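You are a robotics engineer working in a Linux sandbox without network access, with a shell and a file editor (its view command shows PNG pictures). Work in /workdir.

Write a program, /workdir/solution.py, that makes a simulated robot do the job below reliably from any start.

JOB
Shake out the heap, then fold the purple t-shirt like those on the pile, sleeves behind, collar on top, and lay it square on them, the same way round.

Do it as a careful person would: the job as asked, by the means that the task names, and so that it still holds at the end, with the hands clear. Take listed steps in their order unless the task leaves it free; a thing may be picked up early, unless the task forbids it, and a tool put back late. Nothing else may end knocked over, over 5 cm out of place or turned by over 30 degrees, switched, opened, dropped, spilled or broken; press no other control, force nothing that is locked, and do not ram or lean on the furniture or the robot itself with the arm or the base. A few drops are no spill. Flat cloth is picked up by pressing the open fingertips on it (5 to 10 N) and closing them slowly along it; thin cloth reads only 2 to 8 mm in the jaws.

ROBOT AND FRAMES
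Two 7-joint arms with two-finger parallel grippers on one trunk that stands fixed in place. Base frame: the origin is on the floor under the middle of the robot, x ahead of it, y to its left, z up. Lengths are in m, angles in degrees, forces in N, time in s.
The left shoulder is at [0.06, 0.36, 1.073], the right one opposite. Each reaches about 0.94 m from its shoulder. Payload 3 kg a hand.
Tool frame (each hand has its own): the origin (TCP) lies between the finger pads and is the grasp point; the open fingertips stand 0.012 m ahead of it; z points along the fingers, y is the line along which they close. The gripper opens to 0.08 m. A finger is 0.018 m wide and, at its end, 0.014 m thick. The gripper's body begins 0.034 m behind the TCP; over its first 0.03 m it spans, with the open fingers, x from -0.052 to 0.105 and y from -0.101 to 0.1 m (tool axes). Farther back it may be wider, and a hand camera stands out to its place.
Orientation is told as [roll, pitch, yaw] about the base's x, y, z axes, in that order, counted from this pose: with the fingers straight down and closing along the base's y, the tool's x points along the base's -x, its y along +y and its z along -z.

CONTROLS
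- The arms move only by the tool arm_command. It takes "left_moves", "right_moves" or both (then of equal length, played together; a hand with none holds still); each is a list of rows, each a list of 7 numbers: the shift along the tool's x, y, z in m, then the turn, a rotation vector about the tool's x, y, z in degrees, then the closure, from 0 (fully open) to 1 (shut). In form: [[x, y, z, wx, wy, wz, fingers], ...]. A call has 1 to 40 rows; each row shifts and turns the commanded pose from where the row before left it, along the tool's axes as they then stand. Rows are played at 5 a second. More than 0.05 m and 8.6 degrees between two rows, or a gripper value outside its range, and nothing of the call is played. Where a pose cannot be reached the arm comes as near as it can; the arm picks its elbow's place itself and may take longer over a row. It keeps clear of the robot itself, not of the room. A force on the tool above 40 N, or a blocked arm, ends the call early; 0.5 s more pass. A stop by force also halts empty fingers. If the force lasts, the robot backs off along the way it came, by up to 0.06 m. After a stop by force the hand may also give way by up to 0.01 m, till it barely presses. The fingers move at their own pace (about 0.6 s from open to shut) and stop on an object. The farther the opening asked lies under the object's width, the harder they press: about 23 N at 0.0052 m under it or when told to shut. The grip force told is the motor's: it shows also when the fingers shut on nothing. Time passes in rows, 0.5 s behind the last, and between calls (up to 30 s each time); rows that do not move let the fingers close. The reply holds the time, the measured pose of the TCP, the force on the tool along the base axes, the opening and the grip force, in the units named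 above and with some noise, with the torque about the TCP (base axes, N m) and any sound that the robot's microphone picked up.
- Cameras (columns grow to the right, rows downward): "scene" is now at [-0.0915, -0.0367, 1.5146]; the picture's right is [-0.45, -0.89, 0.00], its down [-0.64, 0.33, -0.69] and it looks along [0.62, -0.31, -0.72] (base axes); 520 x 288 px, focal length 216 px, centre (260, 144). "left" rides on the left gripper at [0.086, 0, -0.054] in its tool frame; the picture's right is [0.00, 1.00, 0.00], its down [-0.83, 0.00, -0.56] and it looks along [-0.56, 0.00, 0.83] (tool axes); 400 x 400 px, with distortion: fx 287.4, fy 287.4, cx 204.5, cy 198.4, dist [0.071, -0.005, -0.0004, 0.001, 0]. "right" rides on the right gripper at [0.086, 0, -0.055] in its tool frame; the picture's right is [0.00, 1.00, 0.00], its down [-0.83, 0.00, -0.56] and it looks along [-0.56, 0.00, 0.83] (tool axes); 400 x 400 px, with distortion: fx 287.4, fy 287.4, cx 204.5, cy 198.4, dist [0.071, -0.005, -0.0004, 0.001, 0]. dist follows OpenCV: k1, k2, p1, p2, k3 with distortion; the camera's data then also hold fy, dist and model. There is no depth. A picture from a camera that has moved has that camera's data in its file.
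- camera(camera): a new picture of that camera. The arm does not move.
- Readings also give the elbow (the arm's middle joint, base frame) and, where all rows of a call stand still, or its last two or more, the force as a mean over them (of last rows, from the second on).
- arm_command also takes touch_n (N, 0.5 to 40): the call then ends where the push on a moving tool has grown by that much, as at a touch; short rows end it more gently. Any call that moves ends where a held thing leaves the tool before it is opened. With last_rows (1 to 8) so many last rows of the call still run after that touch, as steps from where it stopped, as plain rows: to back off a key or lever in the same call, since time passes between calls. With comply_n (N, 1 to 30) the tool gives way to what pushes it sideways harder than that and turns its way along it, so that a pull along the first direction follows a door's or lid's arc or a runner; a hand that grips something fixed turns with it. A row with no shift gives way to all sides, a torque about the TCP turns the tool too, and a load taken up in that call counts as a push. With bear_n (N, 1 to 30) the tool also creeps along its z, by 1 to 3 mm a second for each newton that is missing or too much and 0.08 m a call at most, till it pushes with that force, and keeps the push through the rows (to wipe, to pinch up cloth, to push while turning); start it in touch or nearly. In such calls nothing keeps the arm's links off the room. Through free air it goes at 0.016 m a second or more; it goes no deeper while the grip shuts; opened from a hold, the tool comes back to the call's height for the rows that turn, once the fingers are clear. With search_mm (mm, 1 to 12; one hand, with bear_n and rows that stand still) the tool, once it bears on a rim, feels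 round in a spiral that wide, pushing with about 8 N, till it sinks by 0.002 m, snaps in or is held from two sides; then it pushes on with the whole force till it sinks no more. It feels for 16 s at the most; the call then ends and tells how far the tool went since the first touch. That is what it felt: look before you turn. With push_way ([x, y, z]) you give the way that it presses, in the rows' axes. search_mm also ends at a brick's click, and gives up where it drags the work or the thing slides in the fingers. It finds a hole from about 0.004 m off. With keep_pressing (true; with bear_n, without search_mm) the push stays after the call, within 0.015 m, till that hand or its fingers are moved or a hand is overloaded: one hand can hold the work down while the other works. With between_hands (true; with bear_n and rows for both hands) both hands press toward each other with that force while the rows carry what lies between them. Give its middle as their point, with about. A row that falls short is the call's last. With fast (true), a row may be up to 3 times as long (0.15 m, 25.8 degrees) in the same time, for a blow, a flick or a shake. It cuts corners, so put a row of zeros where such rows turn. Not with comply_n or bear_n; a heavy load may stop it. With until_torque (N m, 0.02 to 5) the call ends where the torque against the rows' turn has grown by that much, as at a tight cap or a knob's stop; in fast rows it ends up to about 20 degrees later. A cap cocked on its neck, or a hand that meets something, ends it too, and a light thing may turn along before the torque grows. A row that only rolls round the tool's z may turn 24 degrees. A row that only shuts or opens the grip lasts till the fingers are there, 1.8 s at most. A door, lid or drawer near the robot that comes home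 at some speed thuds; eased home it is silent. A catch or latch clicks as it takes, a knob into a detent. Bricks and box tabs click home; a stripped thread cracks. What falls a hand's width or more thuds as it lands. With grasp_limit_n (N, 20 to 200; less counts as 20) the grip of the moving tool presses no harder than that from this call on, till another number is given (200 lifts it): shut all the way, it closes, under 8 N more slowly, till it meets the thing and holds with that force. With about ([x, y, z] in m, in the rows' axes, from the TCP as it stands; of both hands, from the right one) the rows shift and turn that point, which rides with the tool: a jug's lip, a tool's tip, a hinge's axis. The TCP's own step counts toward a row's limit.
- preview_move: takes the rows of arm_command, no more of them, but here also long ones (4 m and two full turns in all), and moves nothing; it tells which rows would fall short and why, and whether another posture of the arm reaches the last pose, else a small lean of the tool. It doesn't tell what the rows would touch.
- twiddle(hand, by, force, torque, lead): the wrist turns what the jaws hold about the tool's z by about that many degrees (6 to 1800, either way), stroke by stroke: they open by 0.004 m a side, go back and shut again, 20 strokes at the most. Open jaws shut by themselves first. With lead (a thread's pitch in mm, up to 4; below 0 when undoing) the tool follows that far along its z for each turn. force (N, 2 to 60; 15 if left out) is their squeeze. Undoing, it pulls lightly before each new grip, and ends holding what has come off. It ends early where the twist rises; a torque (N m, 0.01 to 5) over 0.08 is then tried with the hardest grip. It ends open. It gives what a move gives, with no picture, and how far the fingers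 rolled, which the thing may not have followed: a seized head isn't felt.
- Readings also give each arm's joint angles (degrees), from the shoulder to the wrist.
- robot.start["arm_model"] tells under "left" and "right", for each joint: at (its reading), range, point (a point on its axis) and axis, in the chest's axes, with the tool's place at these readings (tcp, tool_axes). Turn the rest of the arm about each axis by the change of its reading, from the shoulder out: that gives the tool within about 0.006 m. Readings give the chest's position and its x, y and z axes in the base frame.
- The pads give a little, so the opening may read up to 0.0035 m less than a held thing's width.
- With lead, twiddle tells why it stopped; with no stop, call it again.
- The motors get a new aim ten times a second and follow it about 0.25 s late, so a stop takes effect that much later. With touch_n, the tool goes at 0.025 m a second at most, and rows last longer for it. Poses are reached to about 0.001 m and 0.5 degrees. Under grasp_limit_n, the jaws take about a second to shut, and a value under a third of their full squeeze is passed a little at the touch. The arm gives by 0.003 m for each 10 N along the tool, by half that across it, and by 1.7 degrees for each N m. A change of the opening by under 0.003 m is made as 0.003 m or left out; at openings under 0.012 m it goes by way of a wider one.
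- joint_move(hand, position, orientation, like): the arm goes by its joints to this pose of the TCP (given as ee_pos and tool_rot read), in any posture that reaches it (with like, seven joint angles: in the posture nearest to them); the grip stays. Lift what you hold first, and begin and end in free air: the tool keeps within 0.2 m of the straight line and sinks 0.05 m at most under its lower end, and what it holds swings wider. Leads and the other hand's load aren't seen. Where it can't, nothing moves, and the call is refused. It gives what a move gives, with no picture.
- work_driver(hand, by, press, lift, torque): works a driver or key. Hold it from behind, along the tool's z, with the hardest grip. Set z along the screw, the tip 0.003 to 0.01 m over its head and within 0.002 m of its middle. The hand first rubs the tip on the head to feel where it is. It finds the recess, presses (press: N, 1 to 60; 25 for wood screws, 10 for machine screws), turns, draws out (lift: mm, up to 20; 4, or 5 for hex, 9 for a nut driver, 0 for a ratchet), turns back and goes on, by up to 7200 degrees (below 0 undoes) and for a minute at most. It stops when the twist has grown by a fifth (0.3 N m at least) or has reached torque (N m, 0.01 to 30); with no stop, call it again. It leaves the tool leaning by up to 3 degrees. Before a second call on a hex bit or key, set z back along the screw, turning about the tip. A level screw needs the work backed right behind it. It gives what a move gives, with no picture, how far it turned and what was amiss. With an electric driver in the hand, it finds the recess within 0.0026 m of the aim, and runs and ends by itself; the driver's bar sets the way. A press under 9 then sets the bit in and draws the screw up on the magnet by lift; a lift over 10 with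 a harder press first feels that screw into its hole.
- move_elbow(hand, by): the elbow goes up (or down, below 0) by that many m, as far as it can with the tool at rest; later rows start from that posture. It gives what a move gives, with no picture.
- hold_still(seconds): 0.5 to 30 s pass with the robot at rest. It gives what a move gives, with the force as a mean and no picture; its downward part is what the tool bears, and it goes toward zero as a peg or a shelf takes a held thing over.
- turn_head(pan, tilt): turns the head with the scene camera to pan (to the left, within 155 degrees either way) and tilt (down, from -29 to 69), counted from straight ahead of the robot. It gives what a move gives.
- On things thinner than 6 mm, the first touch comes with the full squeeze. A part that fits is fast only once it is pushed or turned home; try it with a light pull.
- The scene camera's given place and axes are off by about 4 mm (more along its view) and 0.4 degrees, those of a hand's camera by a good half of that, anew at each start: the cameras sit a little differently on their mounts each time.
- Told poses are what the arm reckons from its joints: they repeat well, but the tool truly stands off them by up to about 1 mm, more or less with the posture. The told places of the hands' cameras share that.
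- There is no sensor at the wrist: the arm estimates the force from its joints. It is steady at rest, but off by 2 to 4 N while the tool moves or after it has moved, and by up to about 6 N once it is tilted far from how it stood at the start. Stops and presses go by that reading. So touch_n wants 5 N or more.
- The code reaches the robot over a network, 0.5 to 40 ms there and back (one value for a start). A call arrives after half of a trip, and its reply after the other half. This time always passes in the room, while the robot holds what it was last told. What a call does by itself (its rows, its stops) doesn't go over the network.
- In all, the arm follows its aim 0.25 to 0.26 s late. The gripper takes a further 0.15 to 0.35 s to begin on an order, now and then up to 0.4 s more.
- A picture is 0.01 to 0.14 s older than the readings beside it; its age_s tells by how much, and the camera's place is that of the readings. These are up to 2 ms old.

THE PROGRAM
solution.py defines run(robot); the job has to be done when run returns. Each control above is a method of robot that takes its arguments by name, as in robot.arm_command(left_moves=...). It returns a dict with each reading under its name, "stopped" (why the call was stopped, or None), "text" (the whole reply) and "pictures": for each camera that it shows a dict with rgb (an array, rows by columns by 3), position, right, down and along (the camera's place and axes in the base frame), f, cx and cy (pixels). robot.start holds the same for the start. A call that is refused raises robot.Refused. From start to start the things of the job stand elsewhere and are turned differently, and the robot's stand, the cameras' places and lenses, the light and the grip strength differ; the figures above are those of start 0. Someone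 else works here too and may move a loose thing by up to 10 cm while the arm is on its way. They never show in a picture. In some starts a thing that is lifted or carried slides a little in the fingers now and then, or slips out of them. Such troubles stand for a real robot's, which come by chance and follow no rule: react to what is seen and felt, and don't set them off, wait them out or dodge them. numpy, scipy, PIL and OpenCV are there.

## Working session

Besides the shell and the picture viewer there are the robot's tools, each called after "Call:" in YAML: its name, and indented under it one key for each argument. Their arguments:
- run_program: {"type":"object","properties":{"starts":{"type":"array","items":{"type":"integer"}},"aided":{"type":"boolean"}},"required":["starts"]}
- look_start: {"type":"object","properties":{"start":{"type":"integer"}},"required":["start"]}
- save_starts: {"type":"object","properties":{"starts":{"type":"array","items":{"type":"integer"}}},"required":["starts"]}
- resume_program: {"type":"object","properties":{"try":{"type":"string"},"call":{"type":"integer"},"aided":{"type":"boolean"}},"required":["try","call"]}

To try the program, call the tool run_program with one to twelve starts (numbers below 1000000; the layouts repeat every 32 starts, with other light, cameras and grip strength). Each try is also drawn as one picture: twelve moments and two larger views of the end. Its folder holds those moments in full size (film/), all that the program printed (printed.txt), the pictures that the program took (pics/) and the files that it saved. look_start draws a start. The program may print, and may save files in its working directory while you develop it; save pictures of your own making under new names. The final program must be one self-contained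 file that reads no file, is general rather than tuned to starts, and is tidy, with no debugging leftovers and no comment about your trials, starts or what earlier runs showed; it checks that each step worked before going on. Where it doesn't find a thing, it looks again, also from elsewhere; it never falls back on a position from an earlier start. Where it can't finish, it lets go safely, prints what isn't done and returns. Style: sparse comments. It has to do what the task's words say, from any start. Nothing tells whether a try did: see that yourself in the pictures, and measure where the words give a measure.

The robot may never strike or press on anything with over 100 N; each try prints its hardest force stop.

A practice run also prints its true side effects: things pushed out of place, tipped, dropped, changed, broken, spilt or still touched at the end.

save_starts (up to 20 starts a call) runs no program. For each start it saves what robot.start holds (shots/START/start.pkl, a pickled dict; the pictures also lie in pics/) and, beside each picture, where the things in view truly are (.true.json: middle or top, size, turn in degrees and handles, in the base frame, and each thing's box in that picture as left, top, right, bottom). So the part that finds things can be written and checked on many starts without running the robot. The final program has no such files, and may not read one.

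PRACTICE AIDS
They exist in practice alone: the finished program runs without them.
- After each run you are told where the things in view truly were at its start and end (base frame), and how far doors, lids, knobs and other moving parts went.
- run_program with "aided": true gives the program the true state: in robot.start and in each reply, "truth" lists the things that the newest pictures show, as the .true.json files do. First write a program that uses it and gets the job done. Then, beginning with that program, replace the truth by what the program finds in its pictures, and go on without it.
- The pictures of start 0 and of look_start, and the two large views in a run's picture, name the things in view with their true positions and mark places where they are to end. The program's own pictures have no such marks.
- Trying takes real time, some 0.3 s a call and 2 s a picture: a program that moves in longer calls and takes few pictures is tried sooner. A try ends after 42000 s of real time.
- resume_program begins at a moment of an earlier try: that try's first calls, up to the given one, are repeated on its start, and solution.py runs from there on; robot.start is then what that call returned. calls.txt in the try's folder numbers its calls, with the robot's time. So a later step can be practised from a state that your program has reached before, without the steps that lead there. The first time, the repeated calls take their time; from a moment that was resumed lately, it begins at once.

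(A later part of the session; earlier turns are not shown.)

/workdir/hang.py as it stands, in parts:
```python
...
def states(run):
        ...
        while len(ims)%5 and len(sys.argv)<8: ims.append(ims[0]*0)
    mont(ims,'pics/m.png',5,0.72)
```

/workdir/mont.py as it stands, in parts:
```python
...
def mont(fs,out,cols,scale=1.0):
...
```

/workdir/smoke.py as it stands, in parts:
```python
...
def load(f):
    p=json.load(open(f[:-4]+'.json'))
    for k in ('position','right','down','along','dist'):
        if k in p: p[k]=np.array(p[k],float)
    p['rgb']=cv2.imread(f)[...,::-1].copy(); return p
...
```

```bash
cd /workdir; grep -n "force on the tool\|TROUBLE" runs/036_start218/trace.txt | cut -c1-220; n=$(grep -n "packet has a pleat" runs/036_start218/trace.txt | head -1 | cut -d: -f1); m=$(grep -n "356 N" runs/036_start218/trace.txt | tail -1 | cut -d: -f1); echo $n $m; sed -n "$n,$((m+45))p" runs/036_start218/trace.txt | cut -c1-190 | head -170
```

```text
8:4 7.2 survey<persist 09:59:15 stopped in row 16 (left hand): the force on the tool changed by as much as was asked; the commanded pose now lies on the row's line, as far along as the tool got
366:# TROUBLE the packet has a pleat
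506:# TROUBLE the shirt is not in view
594:224 438.5 shake<hang_by_tails<take_corner 12:29:52 stopped in row 9 (right hand): the force on the tool passed its limit at 356 N (the readings are from after the stop); the commanded pose is now the measured one
598:# TROUBLE stopped in row 9 (right hand): the force on the tool passed its limit at 356 N (the readings are from after the stop); the commanded pose is now the measured one
732:# TROUBLE the shirt is not in view
797:284 556.2 grip<gather<pinch 12:52:00 stopped in row 9 (right hand): the force on the tool passed its limit at 40 N (the readings are from after the stop); the commanded pose is now the measured one
1171:395 749.6 drag<fetch_pile<stack 13:22:18 stopped in row 7 (right hand): the force on the tool changed by as much as was asked; the commanded pose now lies on the row's line, as far along as the tool got
1213:406 784.0 drag<fetch_pile<stack 13:23:07 stopped in row 7 (right hand): the force on the tool changed by as much as was asked; the commanded pose now lies on the row's line, as far along as the tool got
1301:# TROUBLE the shirt does not lie neatly on the pile
366 1374
# TROUBLE the packet has a pleat
139 277.1 overview<pick_up<open_out 11:47:21 
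    l [0.5436,0.0295,1.195] [0,8,2] F [-2.4,-0.3,1.7] w 0.0799 0.1 e [0.17,0.29,1.37] q [34,9,-2,87,5,90,35]
    r [0.5624,-0.4097,1.196] [0,8,3] F [-0.9,1.2,0.6] w 0.0799 0.0 e [0.12,-0.35,1.4] q [-32,-6,26,104,1,88,-10]
# repose right [-32.3,-5.7,25.6,104.5,1.4,88.5,-9.9] [-5.65,0,0,104.5,0,88.5,-8.329]
140 278.7 repose<unwind<overview 11:47:22 
    l [0.5436,0.0296,1.195] [-0,8,2] F [-2,-0.9,1.6] w 0.0799 0.1 e [0.17,0.29,1.37] q [34,9,-2,87,5,90,34]
    r [0.5622,-0.4096,1.196] [0,8,3] F [-0.7,0.9,0.2] w 0.0799 0.2 e [0.11,-0.36,1.39] q [-14,-5,8,105,-0,88,-8]
141 278.7 look<view<overview ['left']
142 278.7 look<view<overview ['right']
143 281.5 pick_up<open_out<make_strip 11:47:40 
    l [0.4534,0.2459,1.045] [0,0,-50] F [-1.1,-0.1,1] w 0.0799 0.1 e [0.02,0.4,1.4] q [28,-23,-11,146,-5,56,-30]
    r [0.5784,0.051,0.7889] [0,0,0] F [-1.7,1.1,1.7] w 0.0799 0.1 e [0.31,-0.23,1.24] q [22,44,18,100,-20,39,50]
144 284.0 grip<pick_up<open_out 11:49:05 
    l [0.4532,0.2459,1.045] [0,0,-50] F [-1.2,-0.2,1] w 0.0799 0.0 e [0.02,0.4,1.4] q [28,-23,-11,146,-5,56,-30]
    r [0.5784,0.0509,0.7885] [0,0,0] F [-1.6,-0.2,2.4] w 0.0254 0.2 e [0.31,-0.23,1.24] q [22,44,18,100,-20,39,50]
145 289.2 shake<hang_by_tails<open_out 11:51:42 
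    l [0.4536,0.2464,1.046] [0,0,-50] F [-2.5,-1,1.6] w 0.0799 0.0 e [0.02,0.4,1.4] q [28,-23,-11,146,-5,57,-30]
    r [0.5971,-0.0956,1.596] [-0,-53,26] F [1.8,2,-1.4] w 0.0078 19.1 e [0.14,-0.32,1.39] q [6,1,20,59,-1,67,1]
146 289.2 look<shake<hang_by_tails ['scene']
# length 0.41
147 293.2 take_tail<hang_by_tails<open_out 11:53:26 
    l [0.4535,0.2462,1.046] [0,0,-50] F [-1.3,-0.7,0.9] w 0.0799 0.1 e [0.02,0.4,1.4] q [28,-23,-11,146,-5,57,-30]
    r [0.6114,-0.3892,0.9663] [-0,-20,-3] F [0,0.9,0] w 0.0076 19.0 e [0.16,-0.37,1.38] q [-7,3,4,139,-1,18,0]
148 295.9 take_tail<hang_by_tails<open_out 11:54:39 
    l [0.4535,0.2464,1.046] [0,0,-50] F [-1.2,-1.6,0.8] w 0.0799 0.1 e [0.02,0.4,1.4] q [28,-23,-11,146,-5,57,-30]
    r [0.5954,-0.0375,1.016] [-0,8,-0] F [0.2,0,0] w 0.0799 0.1 e [0.24,-0.29,1.34] q [12,21,21,98,-4,69,34]
149 295.9 look<view<take_tail ['right']
150 298.3 pinch<take_tail<hang_by_tails 11:54:55 
    l [0.4534,0.2463,1.046] [0,0,-50] F [-1.5,-2.1,1.3] w 0.0799 0.1 e [0.02,0.4,1.4] q [28,-23,-11,146,-5,57,-30]
    r [0.5628,-0.1454,0.763] [0,0,-70] F [-0.9,0.9,0.6] w 0.0551 0.2 e [0.28,-0.28,1.3] q [19,32,4,126,-5,22,97]
151 301.1 grip<gather<pinch 11:56:02 
    l [0.4533,0.2461,1.046] [0,0,-50] F [-1.6,-2.2,1.4] w 0.0799 0.1 e [0.02,0.4,1.4] q [28,-23,-11,146,-5,57,-30]
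    r [0.5641,-0.145,0.7596] [0,0,-71] F [-0.8,0.1,7.4] w 0.0041 25.6 e [0.29,-0.28,1.29] q [19,33,4,125,-5,22,97]
152 306.3 shake<hang_by_tails<open_out 11:57:37 
    l [0.4535,0.2462,1.046] [0,0,-50] F [-1.3,-1.3,0.7] w 0.0799 0.1 e [0.02,0.4,1.4] q [28,-23,-11,146,-5,57,-30]
    r [0.5982,-0.0954,1.592] [0,-53,26] F [2.4,1.9,-1.1] w 0.0041 25.1 e [0.14,-0.32,1.39] q [20,1,7,60,-0,66,0]
153 306.3 look<shake<hang_by_tails ['scene']
# length 0.734
154 309.5 take_tail<hang_by_tails<open_out 11:58:23 
    l [0.595,0.0118,1.016] [0,8,-87] F [-0.7,1.5,0.6] w 0.0799 0.0 e [0.22,0.25,1.34] q [36,21,-2,97,-6,67,-50]
    r [0.6106,-0.3385,1.29] [-0,-20,2] F [0.1,0.1,-0.5] w 0.0041 25.1 e [0.07,-0.36,1.4] q [7,-13,-4,107,-1,66,1]
155 309.5 look<view<take_tail ['left']
156 311.7 pinch<take_tail<hang_by_tails 11:58:57 
    l [0.6952,-0.0145,0.764] [0,0,-132] F [-0.8,0.1,2.1] w 0.0548 0.0 e [0.34,0.21,1.17] q [27,58,5,75,-6,47,-99]
    r [0.6108,-0.3385,1.29] [0,-20,2] F [0.4,1.8,0] w 0.0041 25.6 e [0.07,-0.36,1.4] q [7,-13,-4,107,-1,66,1]
157 314.4 grip<gather<pinch 11:59:38 
    l [0.6965,-0.0147,0.7598] [0,0,-132] F [-0.5,-0.8,5.2] w 0.0059 4.8 e [0.34,0.21,1.17] q [27,59,5,74,-6,47,-99]
    r [0.6109,-0.3384,1.29] [0,-20,2] F [0.7,2,-0.2] w 0.0041 25.8 e [0.07,-0.36,1.4] q [7,-13,-4,107,-1,66,1]
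158 315.7 gather<pinch<take_tail 11:59:59 
    l [0.6958,-0.0139,0.7654] [0,0,-132] F [-1,-1.2,-0.6] w 0.0059 4.4 e [0.34,0.21,1.17] q [27,58,5,75,-6,47,-99]
    r [0.6109,-0.3385,1.29] [0,-20,2] F [0.7,2.1,-0.2] w 0.0041 25.3 e [0.07,-0.36,1.4] q [7,-13,-4,107,-1,66,1]
159 319.8 spread<hang_by_tails<open_out 12:00:53 
    l [0.5387,0.1831,1.486] [-0,-25,-57] F [-1.6,-1.8,-3.2] w 0.0057 3.6 e [0.12,0.35,1.39] q [12,-4,0,67,18,99,-39]
    r [0.566,-0.4809,1.486] [-10,-27,67] F [-0.5,1.7,-1.4] w 0.0041 24.8 e [0.15,-0.4,1.38] q [1,4,-28,57,31,108,-79]
160 319.8 look<spread<hang_by_tails ['scene']
# spread 0.663 0.136 1.724
161 320.9 spread<hang_by_tails<open_out 12:01:02 
    l [0.5363,0.2013,1.485] [0,-25,-57] F [-2,-3.3,-2.3] w 0.0057 4.1 e [0.11,0.35,1.4] q [12,-6,-1,68,18,99,-41]
    r [0.5664,-0.5017,1.486] [-12,-26,68] F [0,2.3,-0.7] w 0.0041 25.0 e [0.16,-0.4,1.38] q [-1,4,-29,56,31,108,-82]
162 320.9 look<spread<hang_by_tails ['scene']
# spread 0.703 0.11 2.754
163 322.1 spread<hang_by_tails<open_out 12:01:12 
    l [0.5345,0.221,1.486] [0,-25,-58] F [-1.3,-3.1,-1.1] w 0.0057 3.7 e [0.11,0.35,1.4] q [10,-6,-2,69,18,100,-43]
    r [0.5674,-0.5214,1.486] [-14,-27,69] F [0.6,2.4,-0.8] w 0.0041 25.6 e [0.15,-0.4,1.38] q [-2,4,-30,57,32,106,-85]
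164 322.1 look<spread<hang_by_tails ['scene']
# spread 0.743 0.078 2.706
165 323.2 spread<hang_by_tails<open_out 12:01:32 
    l [0.5344,0.2407,1.485] [0,-25,-58] F [-1.5,-5.2,-3.5] w 0.0057 4.1 e [0.1,0.36,1.4] q [9,-7,-4,70,20,100,-45]
    r [0.5681,-0.5404,1.485] [-17,-26,70] F [0.7,3.3,-0.6] w 0.0041 25.1 e [0.15,-0.41,1.38] q [-3,5,-31,57,32,104,-88]
166 323.2 look<spread<hang_by_tails ['scene']
# spread 0.783 0.036 4.198
# hang 0.783 0.0224 [far cuff,hem]
# hold [far cuff,hem]
167 327.6 take_corner<open_out<make_strip 12:02:51 
    l [0.7629,0.2598,1.004] [-0,-10,-58] F [-2.6,-2.5,-0.6] w 0.0057 4.4 e [0.28,0.33,1.31] q [11,29,-5,90,13,56,-58]
    r [0.7984,-0.5233,1.006] [-0,-10,63] F [-0.6,1.3,0] w 0.0041 25.3 e [0.33,-0.4,1.25] q [-2,43,-20,68,24,71,-87]
168 329.1 release<watch<take_corner 12:03:23 
    l [0.763,0.2601,1.004] [-0,-10,-58] F [-1.8,-1.4,0.1] w 0.0057 3.3 e [0.28,0.33,1.31] q [11,29,-5,90,13,56,-58]
    r [0.798,-0.5234,1.045] [-0,-10,63] F [-0.5,0.3,-1.3] w 0.04 0.1 e [0.33,-0.4,1.26] q [-3,42,-19,64,24,76,-86]
169 331.6 watch<take_corner<open_out 12:04:22 
    l [0.7628,0.26,1.004] [-0,-10,-58] F [-1.9,-1.9,-0.2] w 0.0057 3.5 e [0.28,0.33,1.31] q [11,29,-5,90,13,56,-58]
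    r [0.4689,-0.2891,1.045] [-0,12,10] F [-1.8,-0.4,-0.5] w 0.0799 0.1 e [0.07,-0.38,1.4] q [29,-15,-18,136,-4,70,4]
170 331.6 look<view<watch ['right']
171 333.6 pinch<take_corner<open_out 12:05:07 
    l [0.7626,0.2608,1.004] [-0,-10,-58] F [-0.3,-1.4,-0.7] w 0.0057 3.5 e [0.28,0.33,1.31] q [11,29,-5,90,13,56,-58]
    r [0.5525,-0.2548,0.7638] [-0,-0,45] F [-0.2,-0.9,1] w 0.0548 0.1 e [0.27,-0.28,1.31] q [24,29,-9,134,15,18,-44]
172 336.4 grip<gather<pinch 12:06:04 
    l [0.7626,0.2606,1.004] [-0,-10,-58] F [-0.8,-1.3,-0.9] w 0.0057 3.2 e [0.28,0.33,1.31] q [11,29,-5,90,13,56,-58]
    r [0.5535,-0.2553,0.7597] [0,-0,45] F [-1.2,0.8,5.7] w 0.0041 25.8 e [0.27,-0.28,1.31] q [23,29,-9,134,15,17,-44]
173 341.2 spread<take_corner<open_out 12:07:44 
    l [0.5363,0.1801,1.486] [0,-25,-58] F [-1.2,-2.8,-3.5] w 0.0057 3.7 e [0.12,0.35,1.4] q [14,-5,-1,67,17,98,-39]
    r [0.5647,-0.4806,1.483] [-10,-26,67] F [-0.2,1.9,-1.8] w 0.0041 25.2 e [0.15,-0.39,1.39] q [16,4,-44,58,31,108,-80]
174 341.2 look<spread<take_corner ['scene']
# spread 0.6651 0.07 2.326
175 342.3 spread<take_corner<open_out 12:07:56 
    l [0.5364,0.2017,1.485] [0,-25,-58] F [-1.4,-4.2,-2.9] w 0.0057 3.2 e [0.11,0.35,1.4] q [13,-6,-2,68,18,99,-41]
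    r [0.5674,-0.5017,1.486] [-12,-27,67] F [0.5,3.1,-0.3] w 0.0041 25.5 e [0.16,-0.4,1.38] q [13,6,-46,56,34,108,-83]
176 342.3 look<spread<take_corner ['scene']
# spread 0.7051 0.022 3.605
# hang 0.7051 0.0146 [cuff,cuff]
# hold [cuff,cuff]
177 345.8 take_corner<open_out<make_strip 12:08:36 
    l [0.7699,0.0956,1.062] [-0,-10,-58] F [-1.7,-2.6,-0.6] w 0.0057 3.4 e [0.3,0.29,1.28] q [14,36,7,71,3,66,-39]
    r [0.8028,-0.6086,1.062] [-6,-11,64] F [-0.7,0.8,-1.2] w 0.0041 26.0 e [0.34,-0.41,1.23] q [-0,49,-39,56,40,78,-97]
178 347.3 release<watch<take_corner 12:08:54 
    l [0.77,0.0948,1.073] [-0,-10,-58] F [-0.9,-1,-0.9] w 0.0397 0.2 e [0.3,0.29,1.28] q [14,36,7,69,3,67,-39]
    r [0.8024,-0.6086,1.063] [-6,-11,64] F [-0.3,0.3,-1.2] w 0.0041 25.3 e [0.34,-0.41,1.23] q [-0,49,-39,56,40,78,-97]
179 348.9 watch<take_corner<open_out 12:09:08 
    l [0.4664,-0.022,1.045] [0,12,-35] F [0.2,0.5,2.9] w 0.0797 0.1 e [0.16,0.28,1.37] q [32,10,11,108,-0,74,9]
    r [0.8023,-0.6086,1.062] [-6,-11,64] F [0,0.6,-1.7] w 0.0041 25.8 e [0.34,-0.41,1.23] q [0,49,-39,56,40,78,-97]
180 348.9 look<view<watch ['left']
181 351.1 pinch<take_corner<open_out 12:09:57 
    l [0.6061,-0.1056,0.7629] [-0,0,-45] F [-0.9,-0.6,1.9] w 0.0551 0.0 e [0.31,0.18,1.19] q [34,55,8,82,-10,45,0]
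    r [0.8024,-0.6084,1.063] [-6,-11,64] F [0.1,0.5,-0.8] w 0.0041 25.3 e [0.34,-0.41,1.23] q [-0,49,-39,56,40,78,-97]
182 354.3 grip<gather<pinch 12:11:05 
    l [0.6051,-0.1059,0.7597] [-0,-0,-45] F [-1.9,-1.9,5.5] w 0.0041 30.8 e [0.31,0.18,1.19] q [34,55,8,82,-10,44,0]
    r [0.8023,-0.6085,1.063] [-6,-11,64] F [0.3,0.2,-0.7] w 0.0041 25.3 e [0.34,-0.41,1.23] q [-0,49,-39,56,40,78,-97]
183 358.3 spread<take_corner<open_out 12:12:50 
    l [0.5363,0.2116,1.486] [0,-24,-57] F [-2.4,-3.4,-3.7] w 0.0041 31.0 e [0.11,0.35,1.4] q [10,-6,-0,68,18,100,-42]
    r [0.5672,-0.5154,1.485] [-13,-27,68] F [0.6,1.8,-0.9] w 0.0041 25.0 e [0.16,-0.4,1.38] q [10,5,-43,56,33,107,-84]
184 358.3 look<spread<take_corner ['scene']
# spread 0.7328 0.082 2.532
185 359.5 spread<take_corner<open_out 12:13:08 
    l [0.5344,0.2358,1.485] [0,-25,-57] F [-1.5,-4.4,-2.6] w 0.0041 30.9 e [0.1,0.36,1.4] q [9,-7,-2,70,19,100,-45]
    r [0.5685,-0.5358,1.486] [-15,-26,69] F [0.1,2.6,-0.3] w 0.0041 25.6 e [0.16,-0.4,1.38] q [7,7,-44,55,36,107,-88]
186 359.5 look<spread<take_corner ['scene']
# spread 0.7728 0.036 3.462
# hang 0.7728 0.0191 [hem,far cuff]
# hold [hem,far cuff]
187 363.6 take_shoulder<open_out<make_strip 12:14:13 
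    l [0.4348,0.2019,0.9159] [-0,-0,-58] F [0.3,-0.4,0.4] w 0.0041 30.8 e [0.09,0.34,1.4] q [16,-8,7,154,3,34,-37]
    r [0.4698,-0.5694,0.9156] [-0,0,63] F [-0.7,1.3,-0.3] w 0.0041 24.8 e [0.13,-0.4,1.39] q [26,-0,-53,145,-0,34,-90]
188 365.1 release<watch<take_shoulder 12:14:36 
    l [0.435,0.2024,0.9159] [-0,-0,-58] F [-0.4,0.8,0.7] w 0.0041 31.2 e [0.09,0.34,1.4] q [16,-8,7,154,3,34,-37]
    r [0.4699,-0.5691,0.9562] [-0,0,63] F [-0.5,0.8,-0.6] w 0.0402 0.0 e [0.09,-0.42,1.39] q [28,-9,-55,143,-11,42,-82]
189 367.4 watch<take_shoulder<open_out 12:15:07 
    l [0.435,0.2024,0.9156] [-0,-0,-58] F [-0.2,-0.7,-0.4] w 0.0038 30.8 e [0.09,0.34,1.4] q [16,-8,7,154,2,34,-37]
    r [0.6874,-0.2538,1.047] [0,12,10] F [-0.7,0.8,0.2] w 0.0799 0.1 e [0.25,-0.27,1.32] q [38,29,-37,86,15,83,-10]
190 367.4 look<view<watch ['right']
# TROUBLE the shirt is not in view
191 374.0 set_down<clear_table<fold 12:16:31 
    l [0.6707,-0.1235,0.877] [0,-10,-38] F [-1.5,-1.3,-0.3] w 0.0038 31.1 e [0.31,0.2,1.21] q [30,50,12,75,-13,46,6]
    r [0.4875,-0.5116,1.045] [-0,0,50] F [0.1,0.2,0.1] w 0.0799 0.1 e [0.04,-0.45,1.39] q [31,-22,-48,138,-19,58,-55]
192 375.7 release<set_down<clear_table 12:16:49 
    l [0.6714,-0.1237,0.9567] [-0,-10,-38] F [0.2,-1.4,-1.3] w 0.0397 0.1 e [0.29,0.21,1.24] q [29,44,13,73,-11,54,5]
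    r [0.4877,-0.5117,1.045] [0,0,50] F [0,-1,-0.5] w 0.0799 0.0 e [0.04,-0.45,1.39] q [31,-22,-48,138,-19,58,-55]
193 377.5 overview<pick_up<open_out 12:17:01 
    l [0.5432,0.0287,1.196] [0,8,3] F [-1.5,-0.5,1.1] w 0.0797 0.0 e [0.17,0.29,1.37] q [23,9,11,88,3,90,36]
    r [0.5626,-0.4092,1.195] [0,8,2] F [-1.9,-0.3,-0.1] w 0.0799 0.0 e [0.11,-0.38,1.39] q [31,-6,-35,105,-4,89,-5]
# repose right [31.4,-6.2,-34.6,104.6,-4.1,88.6,-4.9] [-5.591,0,0,104.6,0,88.6,-8.084]
194 379.3 repose<unwind<overview 12:17:02 
    l [0.5433,0.029,1.196] [0,8,3] F [-1.8,-0.3,1] w 0.0797 0.0 e [0.17,0.29,1.37] q [23,9,11,88,3,90,36]
    r [0.5629,-0.4094,1.196] [0,8,3] F [-1.3,0.5,0.1] w 0.0799 0.1 e [0.11,-0.37,1.4] q [-4,-5,-1,104,-1,88,-8]
195 379.3 look<view<overview ['left']
196 379.3 look<view<overview ['right']
197 381.8 pick_up<open_out<make_strip 12:17:16 
    l [0.453,0.2459,1.046] [0,0,-50] F [-1,0.3,1.5] w 0.0797 0.1 e [0.02,0.37,1.4] q [17,-22,-1,146,-1,56,-33]
    r [0.6305,-0.1186,0.7885] [-0,0,0] F [-1,0.2,4.1] w 0.0799 0.0 e [0.31,-0.28,1.27] q [15,38,8,110,-9,33,29]
198 384.4 grip<pick_up<open_out 12:18:13 
    l [0.4531,0.2457,1.046] [0,0,-50] F [-0.8,0.2,1.3] w 0.0797 0.0 e [0.02,0.37,1.4] q [17,-22,-1,146,-1,56,-33]
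    r [0.6302,-0.119,0.7871] [0,0,-0] F [-0.3,-0.3,1.4] w 0.0097 17.2 e [0.31,-0.28,1.27] q [15,38,8,110,-9,33,29]
199 389.7 shake<hang_by_tails<open_out 12:19:55 
    l [0.4543,0.2461,1.046] [0,0,-50] F [-1,1,0.8] w 0.0797 0.0 e [0.02,0.37,1.4] q [17,-22,-1,146,-1,56,-33]
    r [0.5974,-0.0948,1.595] [-0,-53,26] F [2.3,1.8,-2] w 0.0081 29.2 e [0.14,-0.32,1.39] q [12,1,15,59,-1,67,0]
200 389.7 look<shake<hang_by_tails ['scene']
# length 0.282
201 393.6 take_tail<hang_by_tails<open_out 12:21:11 
    l [0.4543,0.246,1.046] [0,0,-50] F [-0.6,0.7,0.6] w 0.0797 0.0 e [0.02,0.37,1.4] q [17,-22,-1,146,-1,56,-33]
    r [0.6081,-0.2695,0.8957] [-0,-20,10] F [0.3,1.8,-1.8] w 0.0078 28.9 e [0.21,-0.34,1.36] q [4,13,4,140,-6,7,4]
```

```bash
cd /workdir; sed -n '540,625p' runs/036_start218/trace.txt | cut -c1-230
```

```text
204 400.3 pinch<take_tail<hang_by_tails 12:22:26 
    l [0.4544,0.2467,1.046] [0,0,-50] F [-1,0.1,0.5] w 0.0797 0.1 e [0.02,0.37,1.4] q [17,-22,-1,146,-1,56,-33]
    r [0.5879,-0.1077,0.7635] [-0,0,-63] F [-0.9,0.6,-0.9] w 0.0545 0.1 e [0.29,-0.25,1.28] q [24,36,1,117,-2,26,90]
205 403.5 grip<gather<pinch 12:23:20 
    l [0.4543,0.2468,1.046] [0,0,-50] F [-1,0.2,0.5] w 0.0797 0.1 e [0.02,0.37,1.4] q [17,-22,-1,146,-1,56,-33]
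    r [0.5889,-0.1069,0.759] [0,0,-64] F [-0.3,-0.8,5.1] w 0.0043 22.6 e [0.29,-0.25,1.27] q [24,37,1,117,-2,26,90]
206 408.8 shake<hang_by_tails<open_out 12:24:27 
    l [0.4534,0.2463,1.046] [-0,-0,-50] F [-2.3,-1.2,0.7] w 0.0797 0.0 e [0.02,0.38,1.4] q [17,-22,-1,146,-0,57,-34]
    r [0.6021,-0.0959,1.593] [0,-52,26] F [2,1.1,-0.9] w 0.0038 22.0 e [0.14,-0.32,1.39] q [22,2,4,58,-0,67,0]
207 408.8 look<shake<hang_by_tails ['scene']
# length 0.73
208 412.1 take_tail<hang_by_tails<open_out 12:25:01 
    l [0.5942,0.0113,1.015] [0,8,-87] F [-1,-0.1,1.8] w 0.0797 0.2 e [0.22,0.26,1.34] q [27,21,9,97,-10,67,-47]
    r [0.6103,-0.3377,1.286] [-0,-20,2] F [1,0.4,-1.2] w 0.0038 22.2 e [0.07,-0.37,1.4] q [12,-14,-9,108,-3,65,2]
209 412.1 look<view<take_tail ['left']
210 414.1 pinch<take_tail<hang_by_tails 12:25:26 
    l [0.6338,-0.0998,0.7648] [0,0,-112] F [-1.2,0.5,2.4] w 0.0548 0.0 e [0.32,0.19,1.17] q [30,58,11,76,-13,48,-67]
    r [0.6095,-0.3374,1.285] [-0,-20,2] F [1.2,2,0.2] w 0.0038 21.6 e [0.07,-0.37,1.4] q [12,-14,-9,108,-3,65,2]
211 416.8 grip<gather<pinch 12:25:56 
    l [0.6348,-0.0996,0.7629] [0,-0,-112] F [-2.6,-0.8,5.8] w 0.0059 23.0 e [0.32,0.19,1.17] q [30,58,11,76,-13,47,-67]
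    r [0.6093,-0.3375,1.285] [-0,-20,2] F [1.1,1.6,0.2] w 0.0038 21.6 e [0.07,-0.37,1.4] q [12,-14,-9,108,-3,65,2]
212 420.9 spread<hang_by_tails<open_out 12:26:49 
    l [0.5406,0.156,1.484] [-0,-25,-58] F [-4.1,-2,-2] w 0.0057 21.2 e [0.13,0.34,1.39] q [10,-2,6,65,17,98,-36]
    r [0.5659,-0.4585,1.486] [-7,-27,66] F [0.4,1.8,-0.6] w 0.0038 22.1 e [0.16,-0.39,1.38] q [7,4,-33,56,32,110,-76]
213 420.9 look<spread<hang_by_tails ['scene']
# spread 0.6147 0.094 1.8
214 422.1 spread<hang_by_tails<open_out 12:27:03 
    l [0.5369,0.1771,1.486] [0,-25,-57] F [-1.6,-3.8,-2.3] w 0.0057 21.7 e [0.12,0.35,1.39] q [8,-4,5,67,18,98,-38]
    r [0.565,-0.477,1.486] [-9,-27,66] F [0.7,1.9,-1.5] w 0.0038 22.2 e [0.16,-0.4,1.38] q [5,5,-34,55,32,110,-79]
215 422.1 look<spread<hang_by_tails ['scene']
# spread 0.6547 0.056 2.797
216 423.2 spread<hang_by_tails<open_out 12:27:17 
    l [0.5358,0.1961,1.486] [0,-25,-57] F [-2.4,-5.4,-1.4] w 0.0057 20.9 e [0.11,0.35,1.4] q [8,-6,4,68,18,99,-41]
    r [0.5667,-0.4961,1.485] [-11,-27,67] F [-0.9,3.9,0.8] w 0.0038 22.3 e [0.16,-0.4,1.38] q [4,5,-35,55,33,109,-81]
217 423.2 look<spread<hang_by_tails ['scene']
# spread 0.6939 0.012 4.613
# hang 0.6939 0.02 [twist,twist]
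# hold [twist,twist]
218 427.1 take_corner<open_out<make_strip 12:28:14 
    l [0.7717,0.0765,0.8968] [-0,-10,-58] F [-2.5,-2.6,-0.1] w 0.0057 21.3 e [0.33,0.28,1.23] q [14,46,9,78,0,48,-38]
    r [0.8037,-0.6154,0.8964] [-0,-10,63] F [-1.6,1.3,0.2] w 0.0038 21.8 e [0.37,-0.43,1.17] q [-4,61,-31,56,39,71,-98]
219 428.7 release<watch<take_corner 12:28:40 
    l [0.7718,0.0766,0.9367] [0,-11,-58] F [-0.9,-2,-0.4] w 0.0397 0.0 e [0.32,0.28,1.25] q [14,43,9,77,0,52,-38]
    r [0.8038,-0.6167,0.9373] [-0,-10,63] F [-0.8,0.5,0.1] w 0.0397 0.0 e [0.36,-0.43,1.18] q [-5,58,-31,54,38,74,-97]
220 430.9 watch<take_corner<open_out 12:28:44 
    l [0.454,0.2443,1.048] [0,0,-50] F [-0.1,-0.1,1.5] w 0.0775 0.1 e [0.01,0.36,1.4] q [9,-22,7,146,3,57,-36]
    r [0.5019,-0.1904,1.046] [0,12,21] F [-1.8,-0.2,0.2] w 0.0799 0.0 e [0.12,-0.36,1.39] q [64,-6,-42,125,-4,71,3]
221 430.9 look<view<watch ['right']
222 433.1 pinch<take_corner<open_out 12:28:54 
    l [0.4541,0.2443,1.048] [0,0,-50] F [-1,-1.1,0.5] w 0.0775 0.0 e [0.01,0.36,1.4] q [9,-22,7,146,3,57,-36]
    r [0.566,-0.193,0.7642] [0,0,0] F [-1.4,0.1,0.8] w 0.0548 0.1 e [0.25,-0.2,1.29] q [49,36,-27,126,37,26,-8]
223 436.4 grip<gather<pinch 12:29:30 
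    l [0.454,0.2443,1.048] [0,0,-50] F [-0.9,-1.4,0.3] w 0.0775 0.0 e [0.01,0.36,1.4] q [9,-22,7,146,3,57,-36]
    r [0.5666,-0.1933,0.7599] [0,-0,0] F [0.1,1.6,6.1] w 0.003 30.9 e [0.25,-0.2,1.28] q [49,36,-26,126,38,25,-9]
224 438.5 shake<hang_by_tails<take_corner 12:29:52 stopped in row 9 (right hand): the force on the tool passed its limit at 356 N (the readings are from after the stop); the commanded pose is now the measured one
    l [0.4538,0.2453,1.046] [0,0,-50] F [-1.6,-1,1] w 0.0775 0.1 e [0.01,0.36,1.4] q [9,-22,7,146,3,57,-36]
    r [0.5809,-0.1481,1.218] [6,-25,11] F [-0.1,0.5,-1.1] w 0.0032 30.6 e [0.09,-0.42,1.39] q [66,-19,-39,121,-16,49,20]
    ! stops so far: 1, the hardest at 356 N
# TROUBLE stopped in row 9 (right hand): the force on the tool passed its limit at 356 N (the readings are from after the stop); the commanded pose is now the measured one
225 442.7 shake<hang_by_tails<open_out 12:30:22 
    l [0.4539,0.246,1.046] [0,0,-50] F [-0.9,-0.5,0.2] w 0.0775 0.0 e [0.01,0.36,1.4] q [9,-22,7,146,3,57,-36]
    r [0.6016,-0.0985,1.594] [1,-53,26] F [1.6,1,-1.1] w 0.003 31.8 e [0.14,-0.31,1.39] q [71,2,-48,58,4,67,-2]
    ! stops so far: 1, the hardest at 356 N
226 442.7 look<shake<hang_by_tails ['scene']
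# length 0.78
227 445.9 take_tail<hang_by_tails<open_out 12:30:50 
    l [0.5934,0.0107,1.016] [-0,8,-88] F [-0.3,0.6,2.7] w 0.0775 0.0 e [0.23,0.27,1.34] q [20,22,17,97,-13,68,-46]
    r [0.6097,-0.3383,1.337] [0,-20,2] F [-0.7,0.2,-0.9] w 0.003 30.9 e [0.09,-0.44,1.39] q [62,-20,-48,98,-19,75,12]
    ! stops so far: 1, the hardest at 356 N
228 445.9 look<view<take_tail ['left']
229 448.0 pinch<take_tail<hang_by_tails 12:31:08 
    l [0.6188,-0.0771,0.7649] [-0,0,-98] F [-0.7,-0.2,1.4] w 0.0551 0.0 e [0.33,0.21,1.19] q [25,54,16,84,-19,44,-50]
    r [0.609,-0.3385,1.337] [0,-20,2] F [-0.3,1.1,-0.5] w 0.003 31.2 e [0.09,-0.44,1.39] q [62,-20,-48,98,-19,75,12]
    ! stops so far: 1, the hardest at 356 N
230 450.7 grip<gather<pinch 12:31:38 
    l [0.6198,-0.0768,0.7597] [0,0,-98] F [-0.3,0.4,5.3] w 0.0038 30.1 e [0.33,0.21,1.19] q [25,55,16,84,-19,44,-50]
    r [0.6091,-0.3385,1.337] [0,-20,2] F [0.3,1,-0.7] w 0.003 30.8 e [0.09,-0.44,1.39] q [62,-20,-48,98,-19,75,12]
    ! stops so far: 1, the hardest at 356 N
231 454.7 spread<hang_by_tails<open_out 12:32:35 
    l [0.5387,0.1875,1.483] [-0,-25,-58] F [-2.7,-2.8,-3.3] w 0.0038 30.4 e [0.11,0.34,1.39] q [0,-5,11,68,19,99,-41]
    r [0.5658,-0.4857,1.486] [-10,-27,67] F [0.3,1.3,-0.9] w 0.003 30.8 e [0.14,-0.49,1.36] q [92,-30,-75,57,-14,104,-58]
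    ! stops so far: 1, the hardest at 356 N
232 454.7 look<spread<hang_by_tails ['scene']
# spread 0.6735 0.116 1.983
233 455.9 spread<hang_by_tails<open_out 12:32:52 
    l [0.535,0.207,1.486] [-0,-25,-57] F [-1.4,-3.6,-3.6] w 0.0038 30.5 e [0.11,0.35,1.4] q [-1,-6,9,68,20,100,-42]
```

```bash
cd /workdir && cat > t44.py <<'EOF'
from hang import *
S=states('runs/036_start218'); ims=[]
for s in S:
    if s['call'] in (190,195,196,217,221,226):
        im=cv2.imread(s['file']); im=cv2.resize(im,None,fx=1.3,fy=1.3); cv2.putText(im,str(s['call']),(5,25),0,0.8,(0,0,255),2); ims.append(im); print(s['call'],s['file'])
mont(ims,'pics/m.png',3,1)
EOF
python3 t44.py; ls runs/036_start218/film; grep -h "passed its limit" runs/*/trace.txt | grep -v '^#' | sed 's/the force on the tool passed its limit//; s/(the readings.*//' | awk '{print $(NF-1), $0}' | sort -n | tail -25 | cut -c1-150
```

```text
190 runs/036_start218/pics/220_right.png
195 runs/036_start218/pics/226_left.png
196 runs/036_start218/pics/227_right.png
217 runs/036_start218/pics/248_scene.png
221 runs/036_start218/pics/252_right.png
226 runs/036_start218/pics/257_scene.png
00_0s.png
01_122s.png
02_206s.png
03_322s.png
04_423s.png
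05_500s.png
06_562s.png
07_594s.png
08_654s.png
09_736s.png
10_777s.png
11_878s.png
48 175 375.3 push<turn<persist 04:17:01 stopped in row 20 (right hand):  at 48 N 
49 217 446.0 push<turn<persist 04:17:33 stopped in row 29 (right hand):  at 49 N 
49 44 264.2 soft<pinch 06:41:51 stopped in row 12 (left hand):  at 49 N 
49 81 161.1 soft<push<nudge stopped in row 11 (right hand):  at 49 N 
51 73 139.4 soft<push<nudge stopped in row 11 (right hand):  at 51 N 
53 92 174.9 soft<push<nudge stopped in row 11 (right hand):  at 53 N 
54 102 186.9 soft<push<nudge stopped in row 10 (right hand):  at 54 N 
54 70 138.5 soft<push<nudge stopped in row 15 (right hand):  at 54 N 
56 80 156.2 soft<push<nudge stopped in row 11 (right hand):  at 56 N 
56 97 181.5 soft<push<nudge stopped in row 10 (right hand):  at 56 N 
58 105 192.2 soft<push<nudge stopped in row 10 (right hand):  at 58 N 
58 48 81.6 soft<pinch<stack stopped in row 11 (left hand):  at 58 N 
60 111 201.3 soft<push<nudge stopped in row 10 (right hand):  at 60 N 
60 114 205.8 soft<push<nudge stopped in row 10 (right hand):  at 60 N 
62 108 196.8 soft<push<nudge stopped in row 10 (right hand):  at 62 N 
63 86 167.8 soft<push<nudge stopped in row 11 (right hand):  at 63 N 
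64 21 42.2 soft<lay_out stopped in row 25 (left hand):  at 64 N 
65 49 81.0 soft<pinch<stack stopped in row 11 (left hand):  at 65 N 
67 83 162.2 soft<push<nudge stopped in row 11 (right hand):  at 67 N 
69 109 202.7 soft<push<nudge stopped in row 9 (right hand):  at 69 N 
75 103 193.0 soft<push<nudge stopped in row 9 (right hand):  at 75 N 
79 70 132.6 soft<push<nudge stopped in row 12 (right hand):  at 79 N 
98 85 168.4 soft<push<nudge stopped in row 11 (right hand):  at 98 N 
111 77 150.0 soft<push<nudge stopped in row 11 (right hand):  at 111 N 
356 224 438.5 shake<hang_by_tails<take_corner 12:29:52 stopped in row 9 (right hand):  at 356 N 
```

View /workdir/pics/m.png

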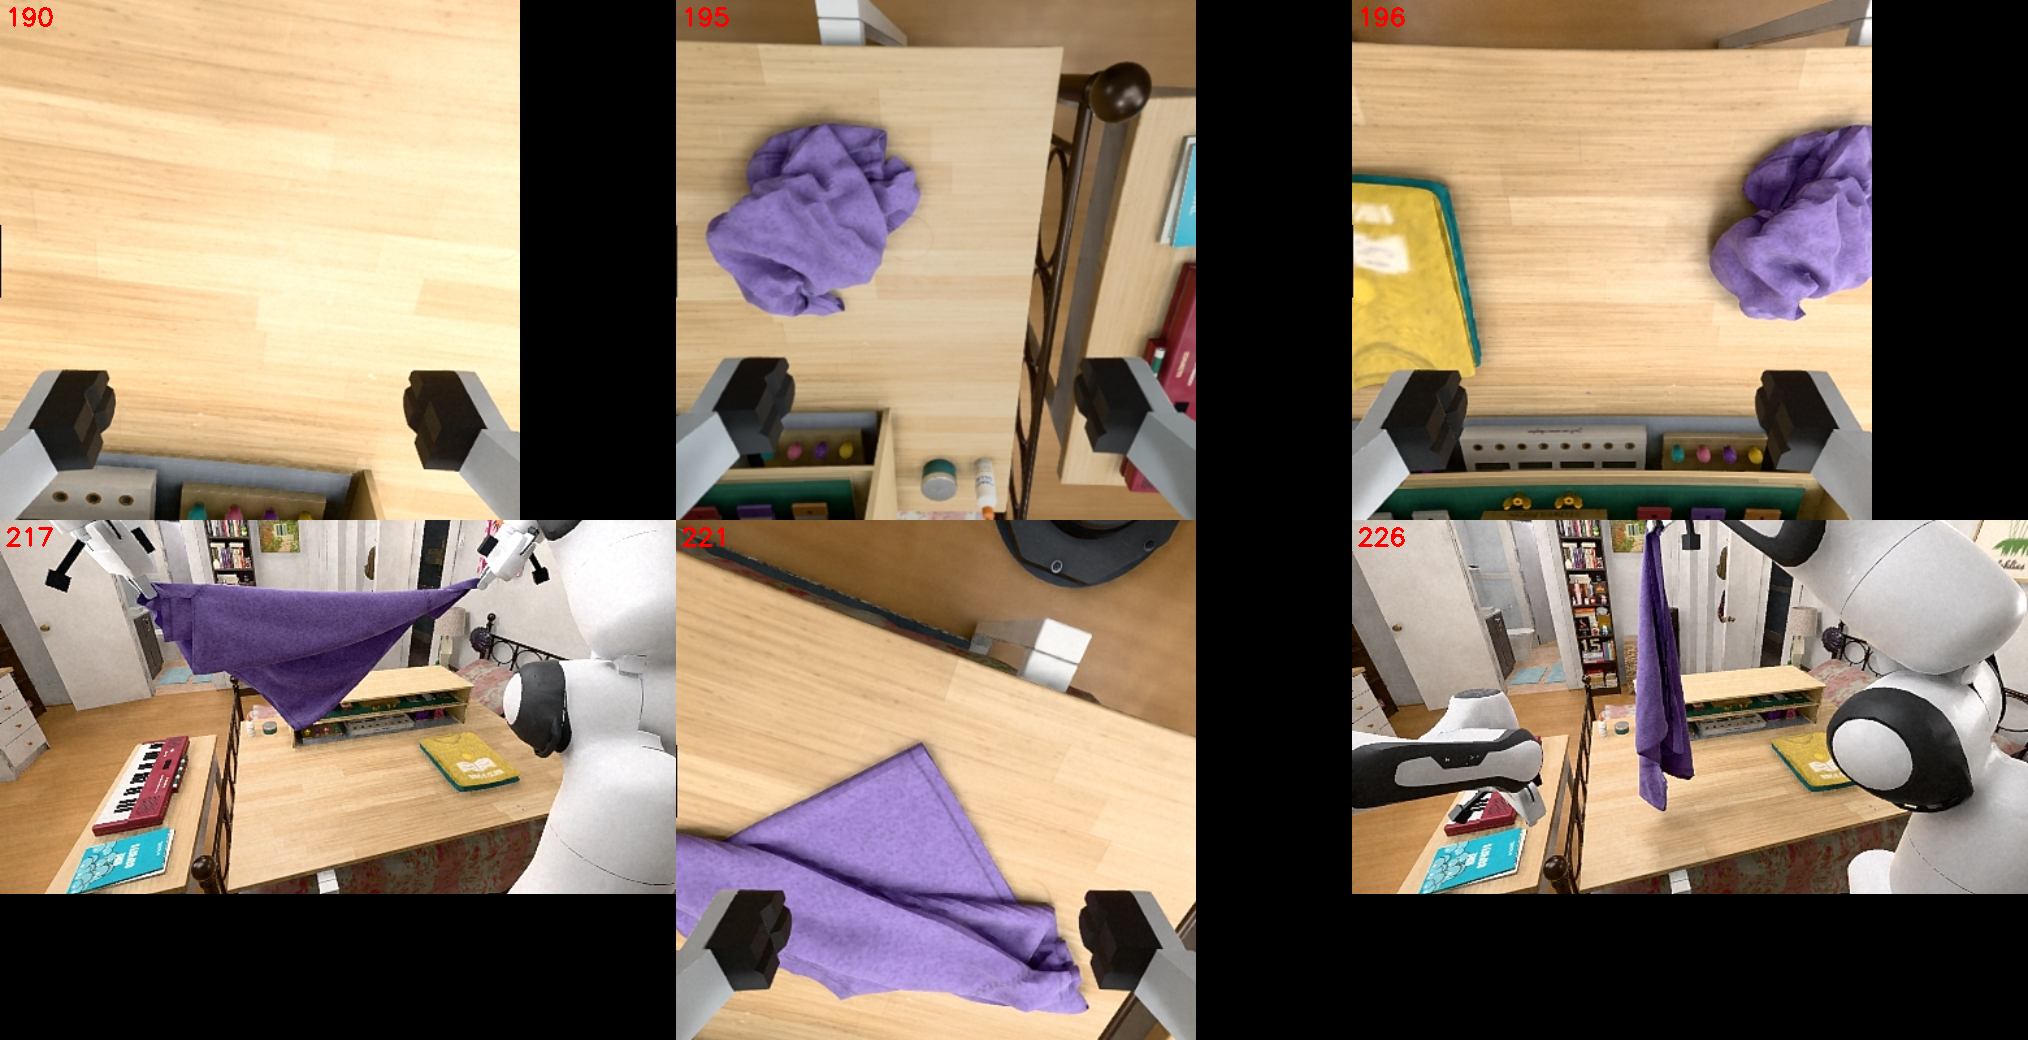

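```bash
cd /workdir && cat ik.py | head -60; cat swiv.py | head -40; python3 - <<'EOF'
import pickle,glob
s=pickle.load(open(glob.glob('shots/*/start.pkl')[0],'rb'))
print(s['arm_model']['right'])
EOF
```

```text
from swiv import *
def fkR(hand,q):
    m=AM[hand]; P=np.array(m['point']+[m['tcp']],float); A=np.array(m['axis'],float); T=np.array(m['tool_axes'],float)
    for i in range(7):
        R=cv2.Rodrigues(A[i]*np.radians(q[i]-m['at'][i]))[0]; P[i+1:]=(P[i+1:]-P[i])@R.T+P[i]; A[i+1:]=A[i+1:]@R.T; T=T@R.T
    return P+[0,0,1.073],T.T
def ik(hand,p,R,q0=None,sw=0):
    q0=q0 if q0 is not None else np.array([-azimuth(hand,p)*SIDE[hand],40,0,100,0,40,0.])
    def f(q):
        P,T=fkR(hand,q); a=unit(P[4]-P[0]); e=P[3]-P[0]; s=unit(np.cross(UP,a))
        return np.r_[P[7]-p,0.2*(T-R).ravel(),0.03*(np.arctan2(e@s,e@np.cross(a,s))-np.radians(sw))]
    r=optimize.least_squares(f,q0,x_scale=50); return r.x,np.linalg.norm(r.fun)
def seg(a,b,c,d):
    s=np.linspace(0,1,30)[:,None];return np.linalg.norm((a+s*(b-a))[:,None]-(c+s*(d-c))[None],axis=-1).min()
def gap(l,r,sw=0):
    (ql,el),(qr,er)=ik('left',*l),ik('right',*r,sw=sw); L,R=fkR('left',ql)[0],fkR('right',qr)[0]
    L[7]=l[0]-0.07*l[1][:,2]; R[7]=r[0]-0.07*r[1][:,2]
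    L=np.vstack([L,L[7]+0.08*l[1][:,0]]); R=np.vstack([R,R[7]+0.08*r[1][:,0]])
    g=min((round(float(seg(L[i],L[i+1],R[j],R[j+1])),3),i,j) for i in range(1,8) for j in range(1,8))
    return g,ql.round().astype(int).tolist(),qr.round().astype(int).tolist(),round(el+er,3)
if __name__=='__main__':
  HAND=np.array([(x,y,z) for z in (-0.034,-0.07) for x,side in ((-0.052,0.025),(-0.032,0.101),(0.032,0.101),(0.07,0.025),(0.105,0.025)) for y in np.linspace(-side,side,9)])
  def room(T,p,R,top=0.745):
    pts=p+HAND@R.T; d,a=T.local(pts).T; h=pts[:,2]-top
    return np.max([h,-d,-a],0).min().round(3),(np.linalg.norm([d-0.047,a+0.06,np.maximum(h-0.046,0)],axis=0)-0.032).min().round(3)
  for T in (Frame([0.4486,0.1457],2.2),Frame([0.4698,0.0994],-4.8)):
    for across,height in ((0.055,0),(0.055,0.44),(0.2,0.25),(0.35,0.02)):
      for lh,lt,rh in ((-55,6,30),(3,36,3),(15,36,3),(15,45,20)):
        Rl=aim(T.heading+lh,lt); pl=at(T.place([0.03,across]),0.749+height)-TIP*Rl[:,2]
        pr=at(T.place([0.265,across]),0.757+height); Rr=lean('right',pr,aim(T.heading+rh,0))
        print(across,height,lh,lt,rh,room(T,pl,Rl),*gap((pl,Rl),(pr,Rr)))
from tools import *
import pickle,re
AM=pickle.load(open('shots/0/start.pkl','rb'))['arm_model']
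def fk(hand,q):
    m=AM[hand]; P=np.array(m['point']+[m['tcp']],float); A=np.array(m['axis'],float)
    for i in range(7):
        R=Rot.from_rotvec(A[i]*(q[i]-m['at'][i]),degrees=True); P[i+1:]=R.apply(P[i+1:]-P[i])+P[i]
        if i<6: A[i+1:]=R.apply(A[i+1:])
    return P+[0,0,1.073]
if __name__=='__main__':
  for run in sys.argv[1:]:
    out={'l':[],'r':[]}
    for l in open(run+'/trace.txt'):
        if re.match(r'\d+ ',l): call=int(l.split()[0])
        if l.startswith('    l ') or l.startswith('    r '):
            h={'l':'left','r':'right'}[l[4]]; P=fk(h,eval(l.split()[-1])); a=unit(P[4]-P[0]); e=P[3]-P[0]; s=unit(np.cross(UP,a)); 
            sw=np.degrees(np.arctan2(e@s,e@np.cross(a,s)))
            if not out[l[4]] or abs(sw-out[l[4]][-1][1])>9: out[l[4]].append((call,int(sw)))
    print(run); [print(' ',k,' '.join('%d:%d'%x for x in v)) for k,v in out.items()]
{'at': [-14.76, -26.58, 0.4, 148.61, 0.2, 57.99, -14.51], 'range': [[-164.0, 164.0], [-99.0, 99.0], [-164.0, 164.0], [6.0, 174.0], [-164.0, 164.0], [-33.0, 179.0], [-209.0, 119.0]], 'point': [[0.06, -0.36, 0.0], [0.06, -0.36, 0.0], [-0.0767, -0.324, 0.2826], [-0.0053, -0.3422, 0.3195], [0.3523, -0.4345, 0.1858], [0.3523, -0.4345, 0.1858], [0.4375, -0.4565, 0.0788]], 'axis': [[0.0, 0.0, 1.0], [0.2548, 0.967, 0.0], [-0.4327, 0.114, 0.8943], [0.2487, 0.9686, -0.0031], [0.8207, -0.2125, -0.5304], [0.2505, 0.9681, -0.0002], [-0.0005, -0.0001, -1.0]], 'slides': [False, False, False, False, False, False, False], 'tcp': [0.4374, -0.4565, -0.0212], 'tool_axes': [[-1.0, 0.0, 0.0005], [0.0, 1.0, -0.0001], [-0.0005, -0.0001, -1.0]]}
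```

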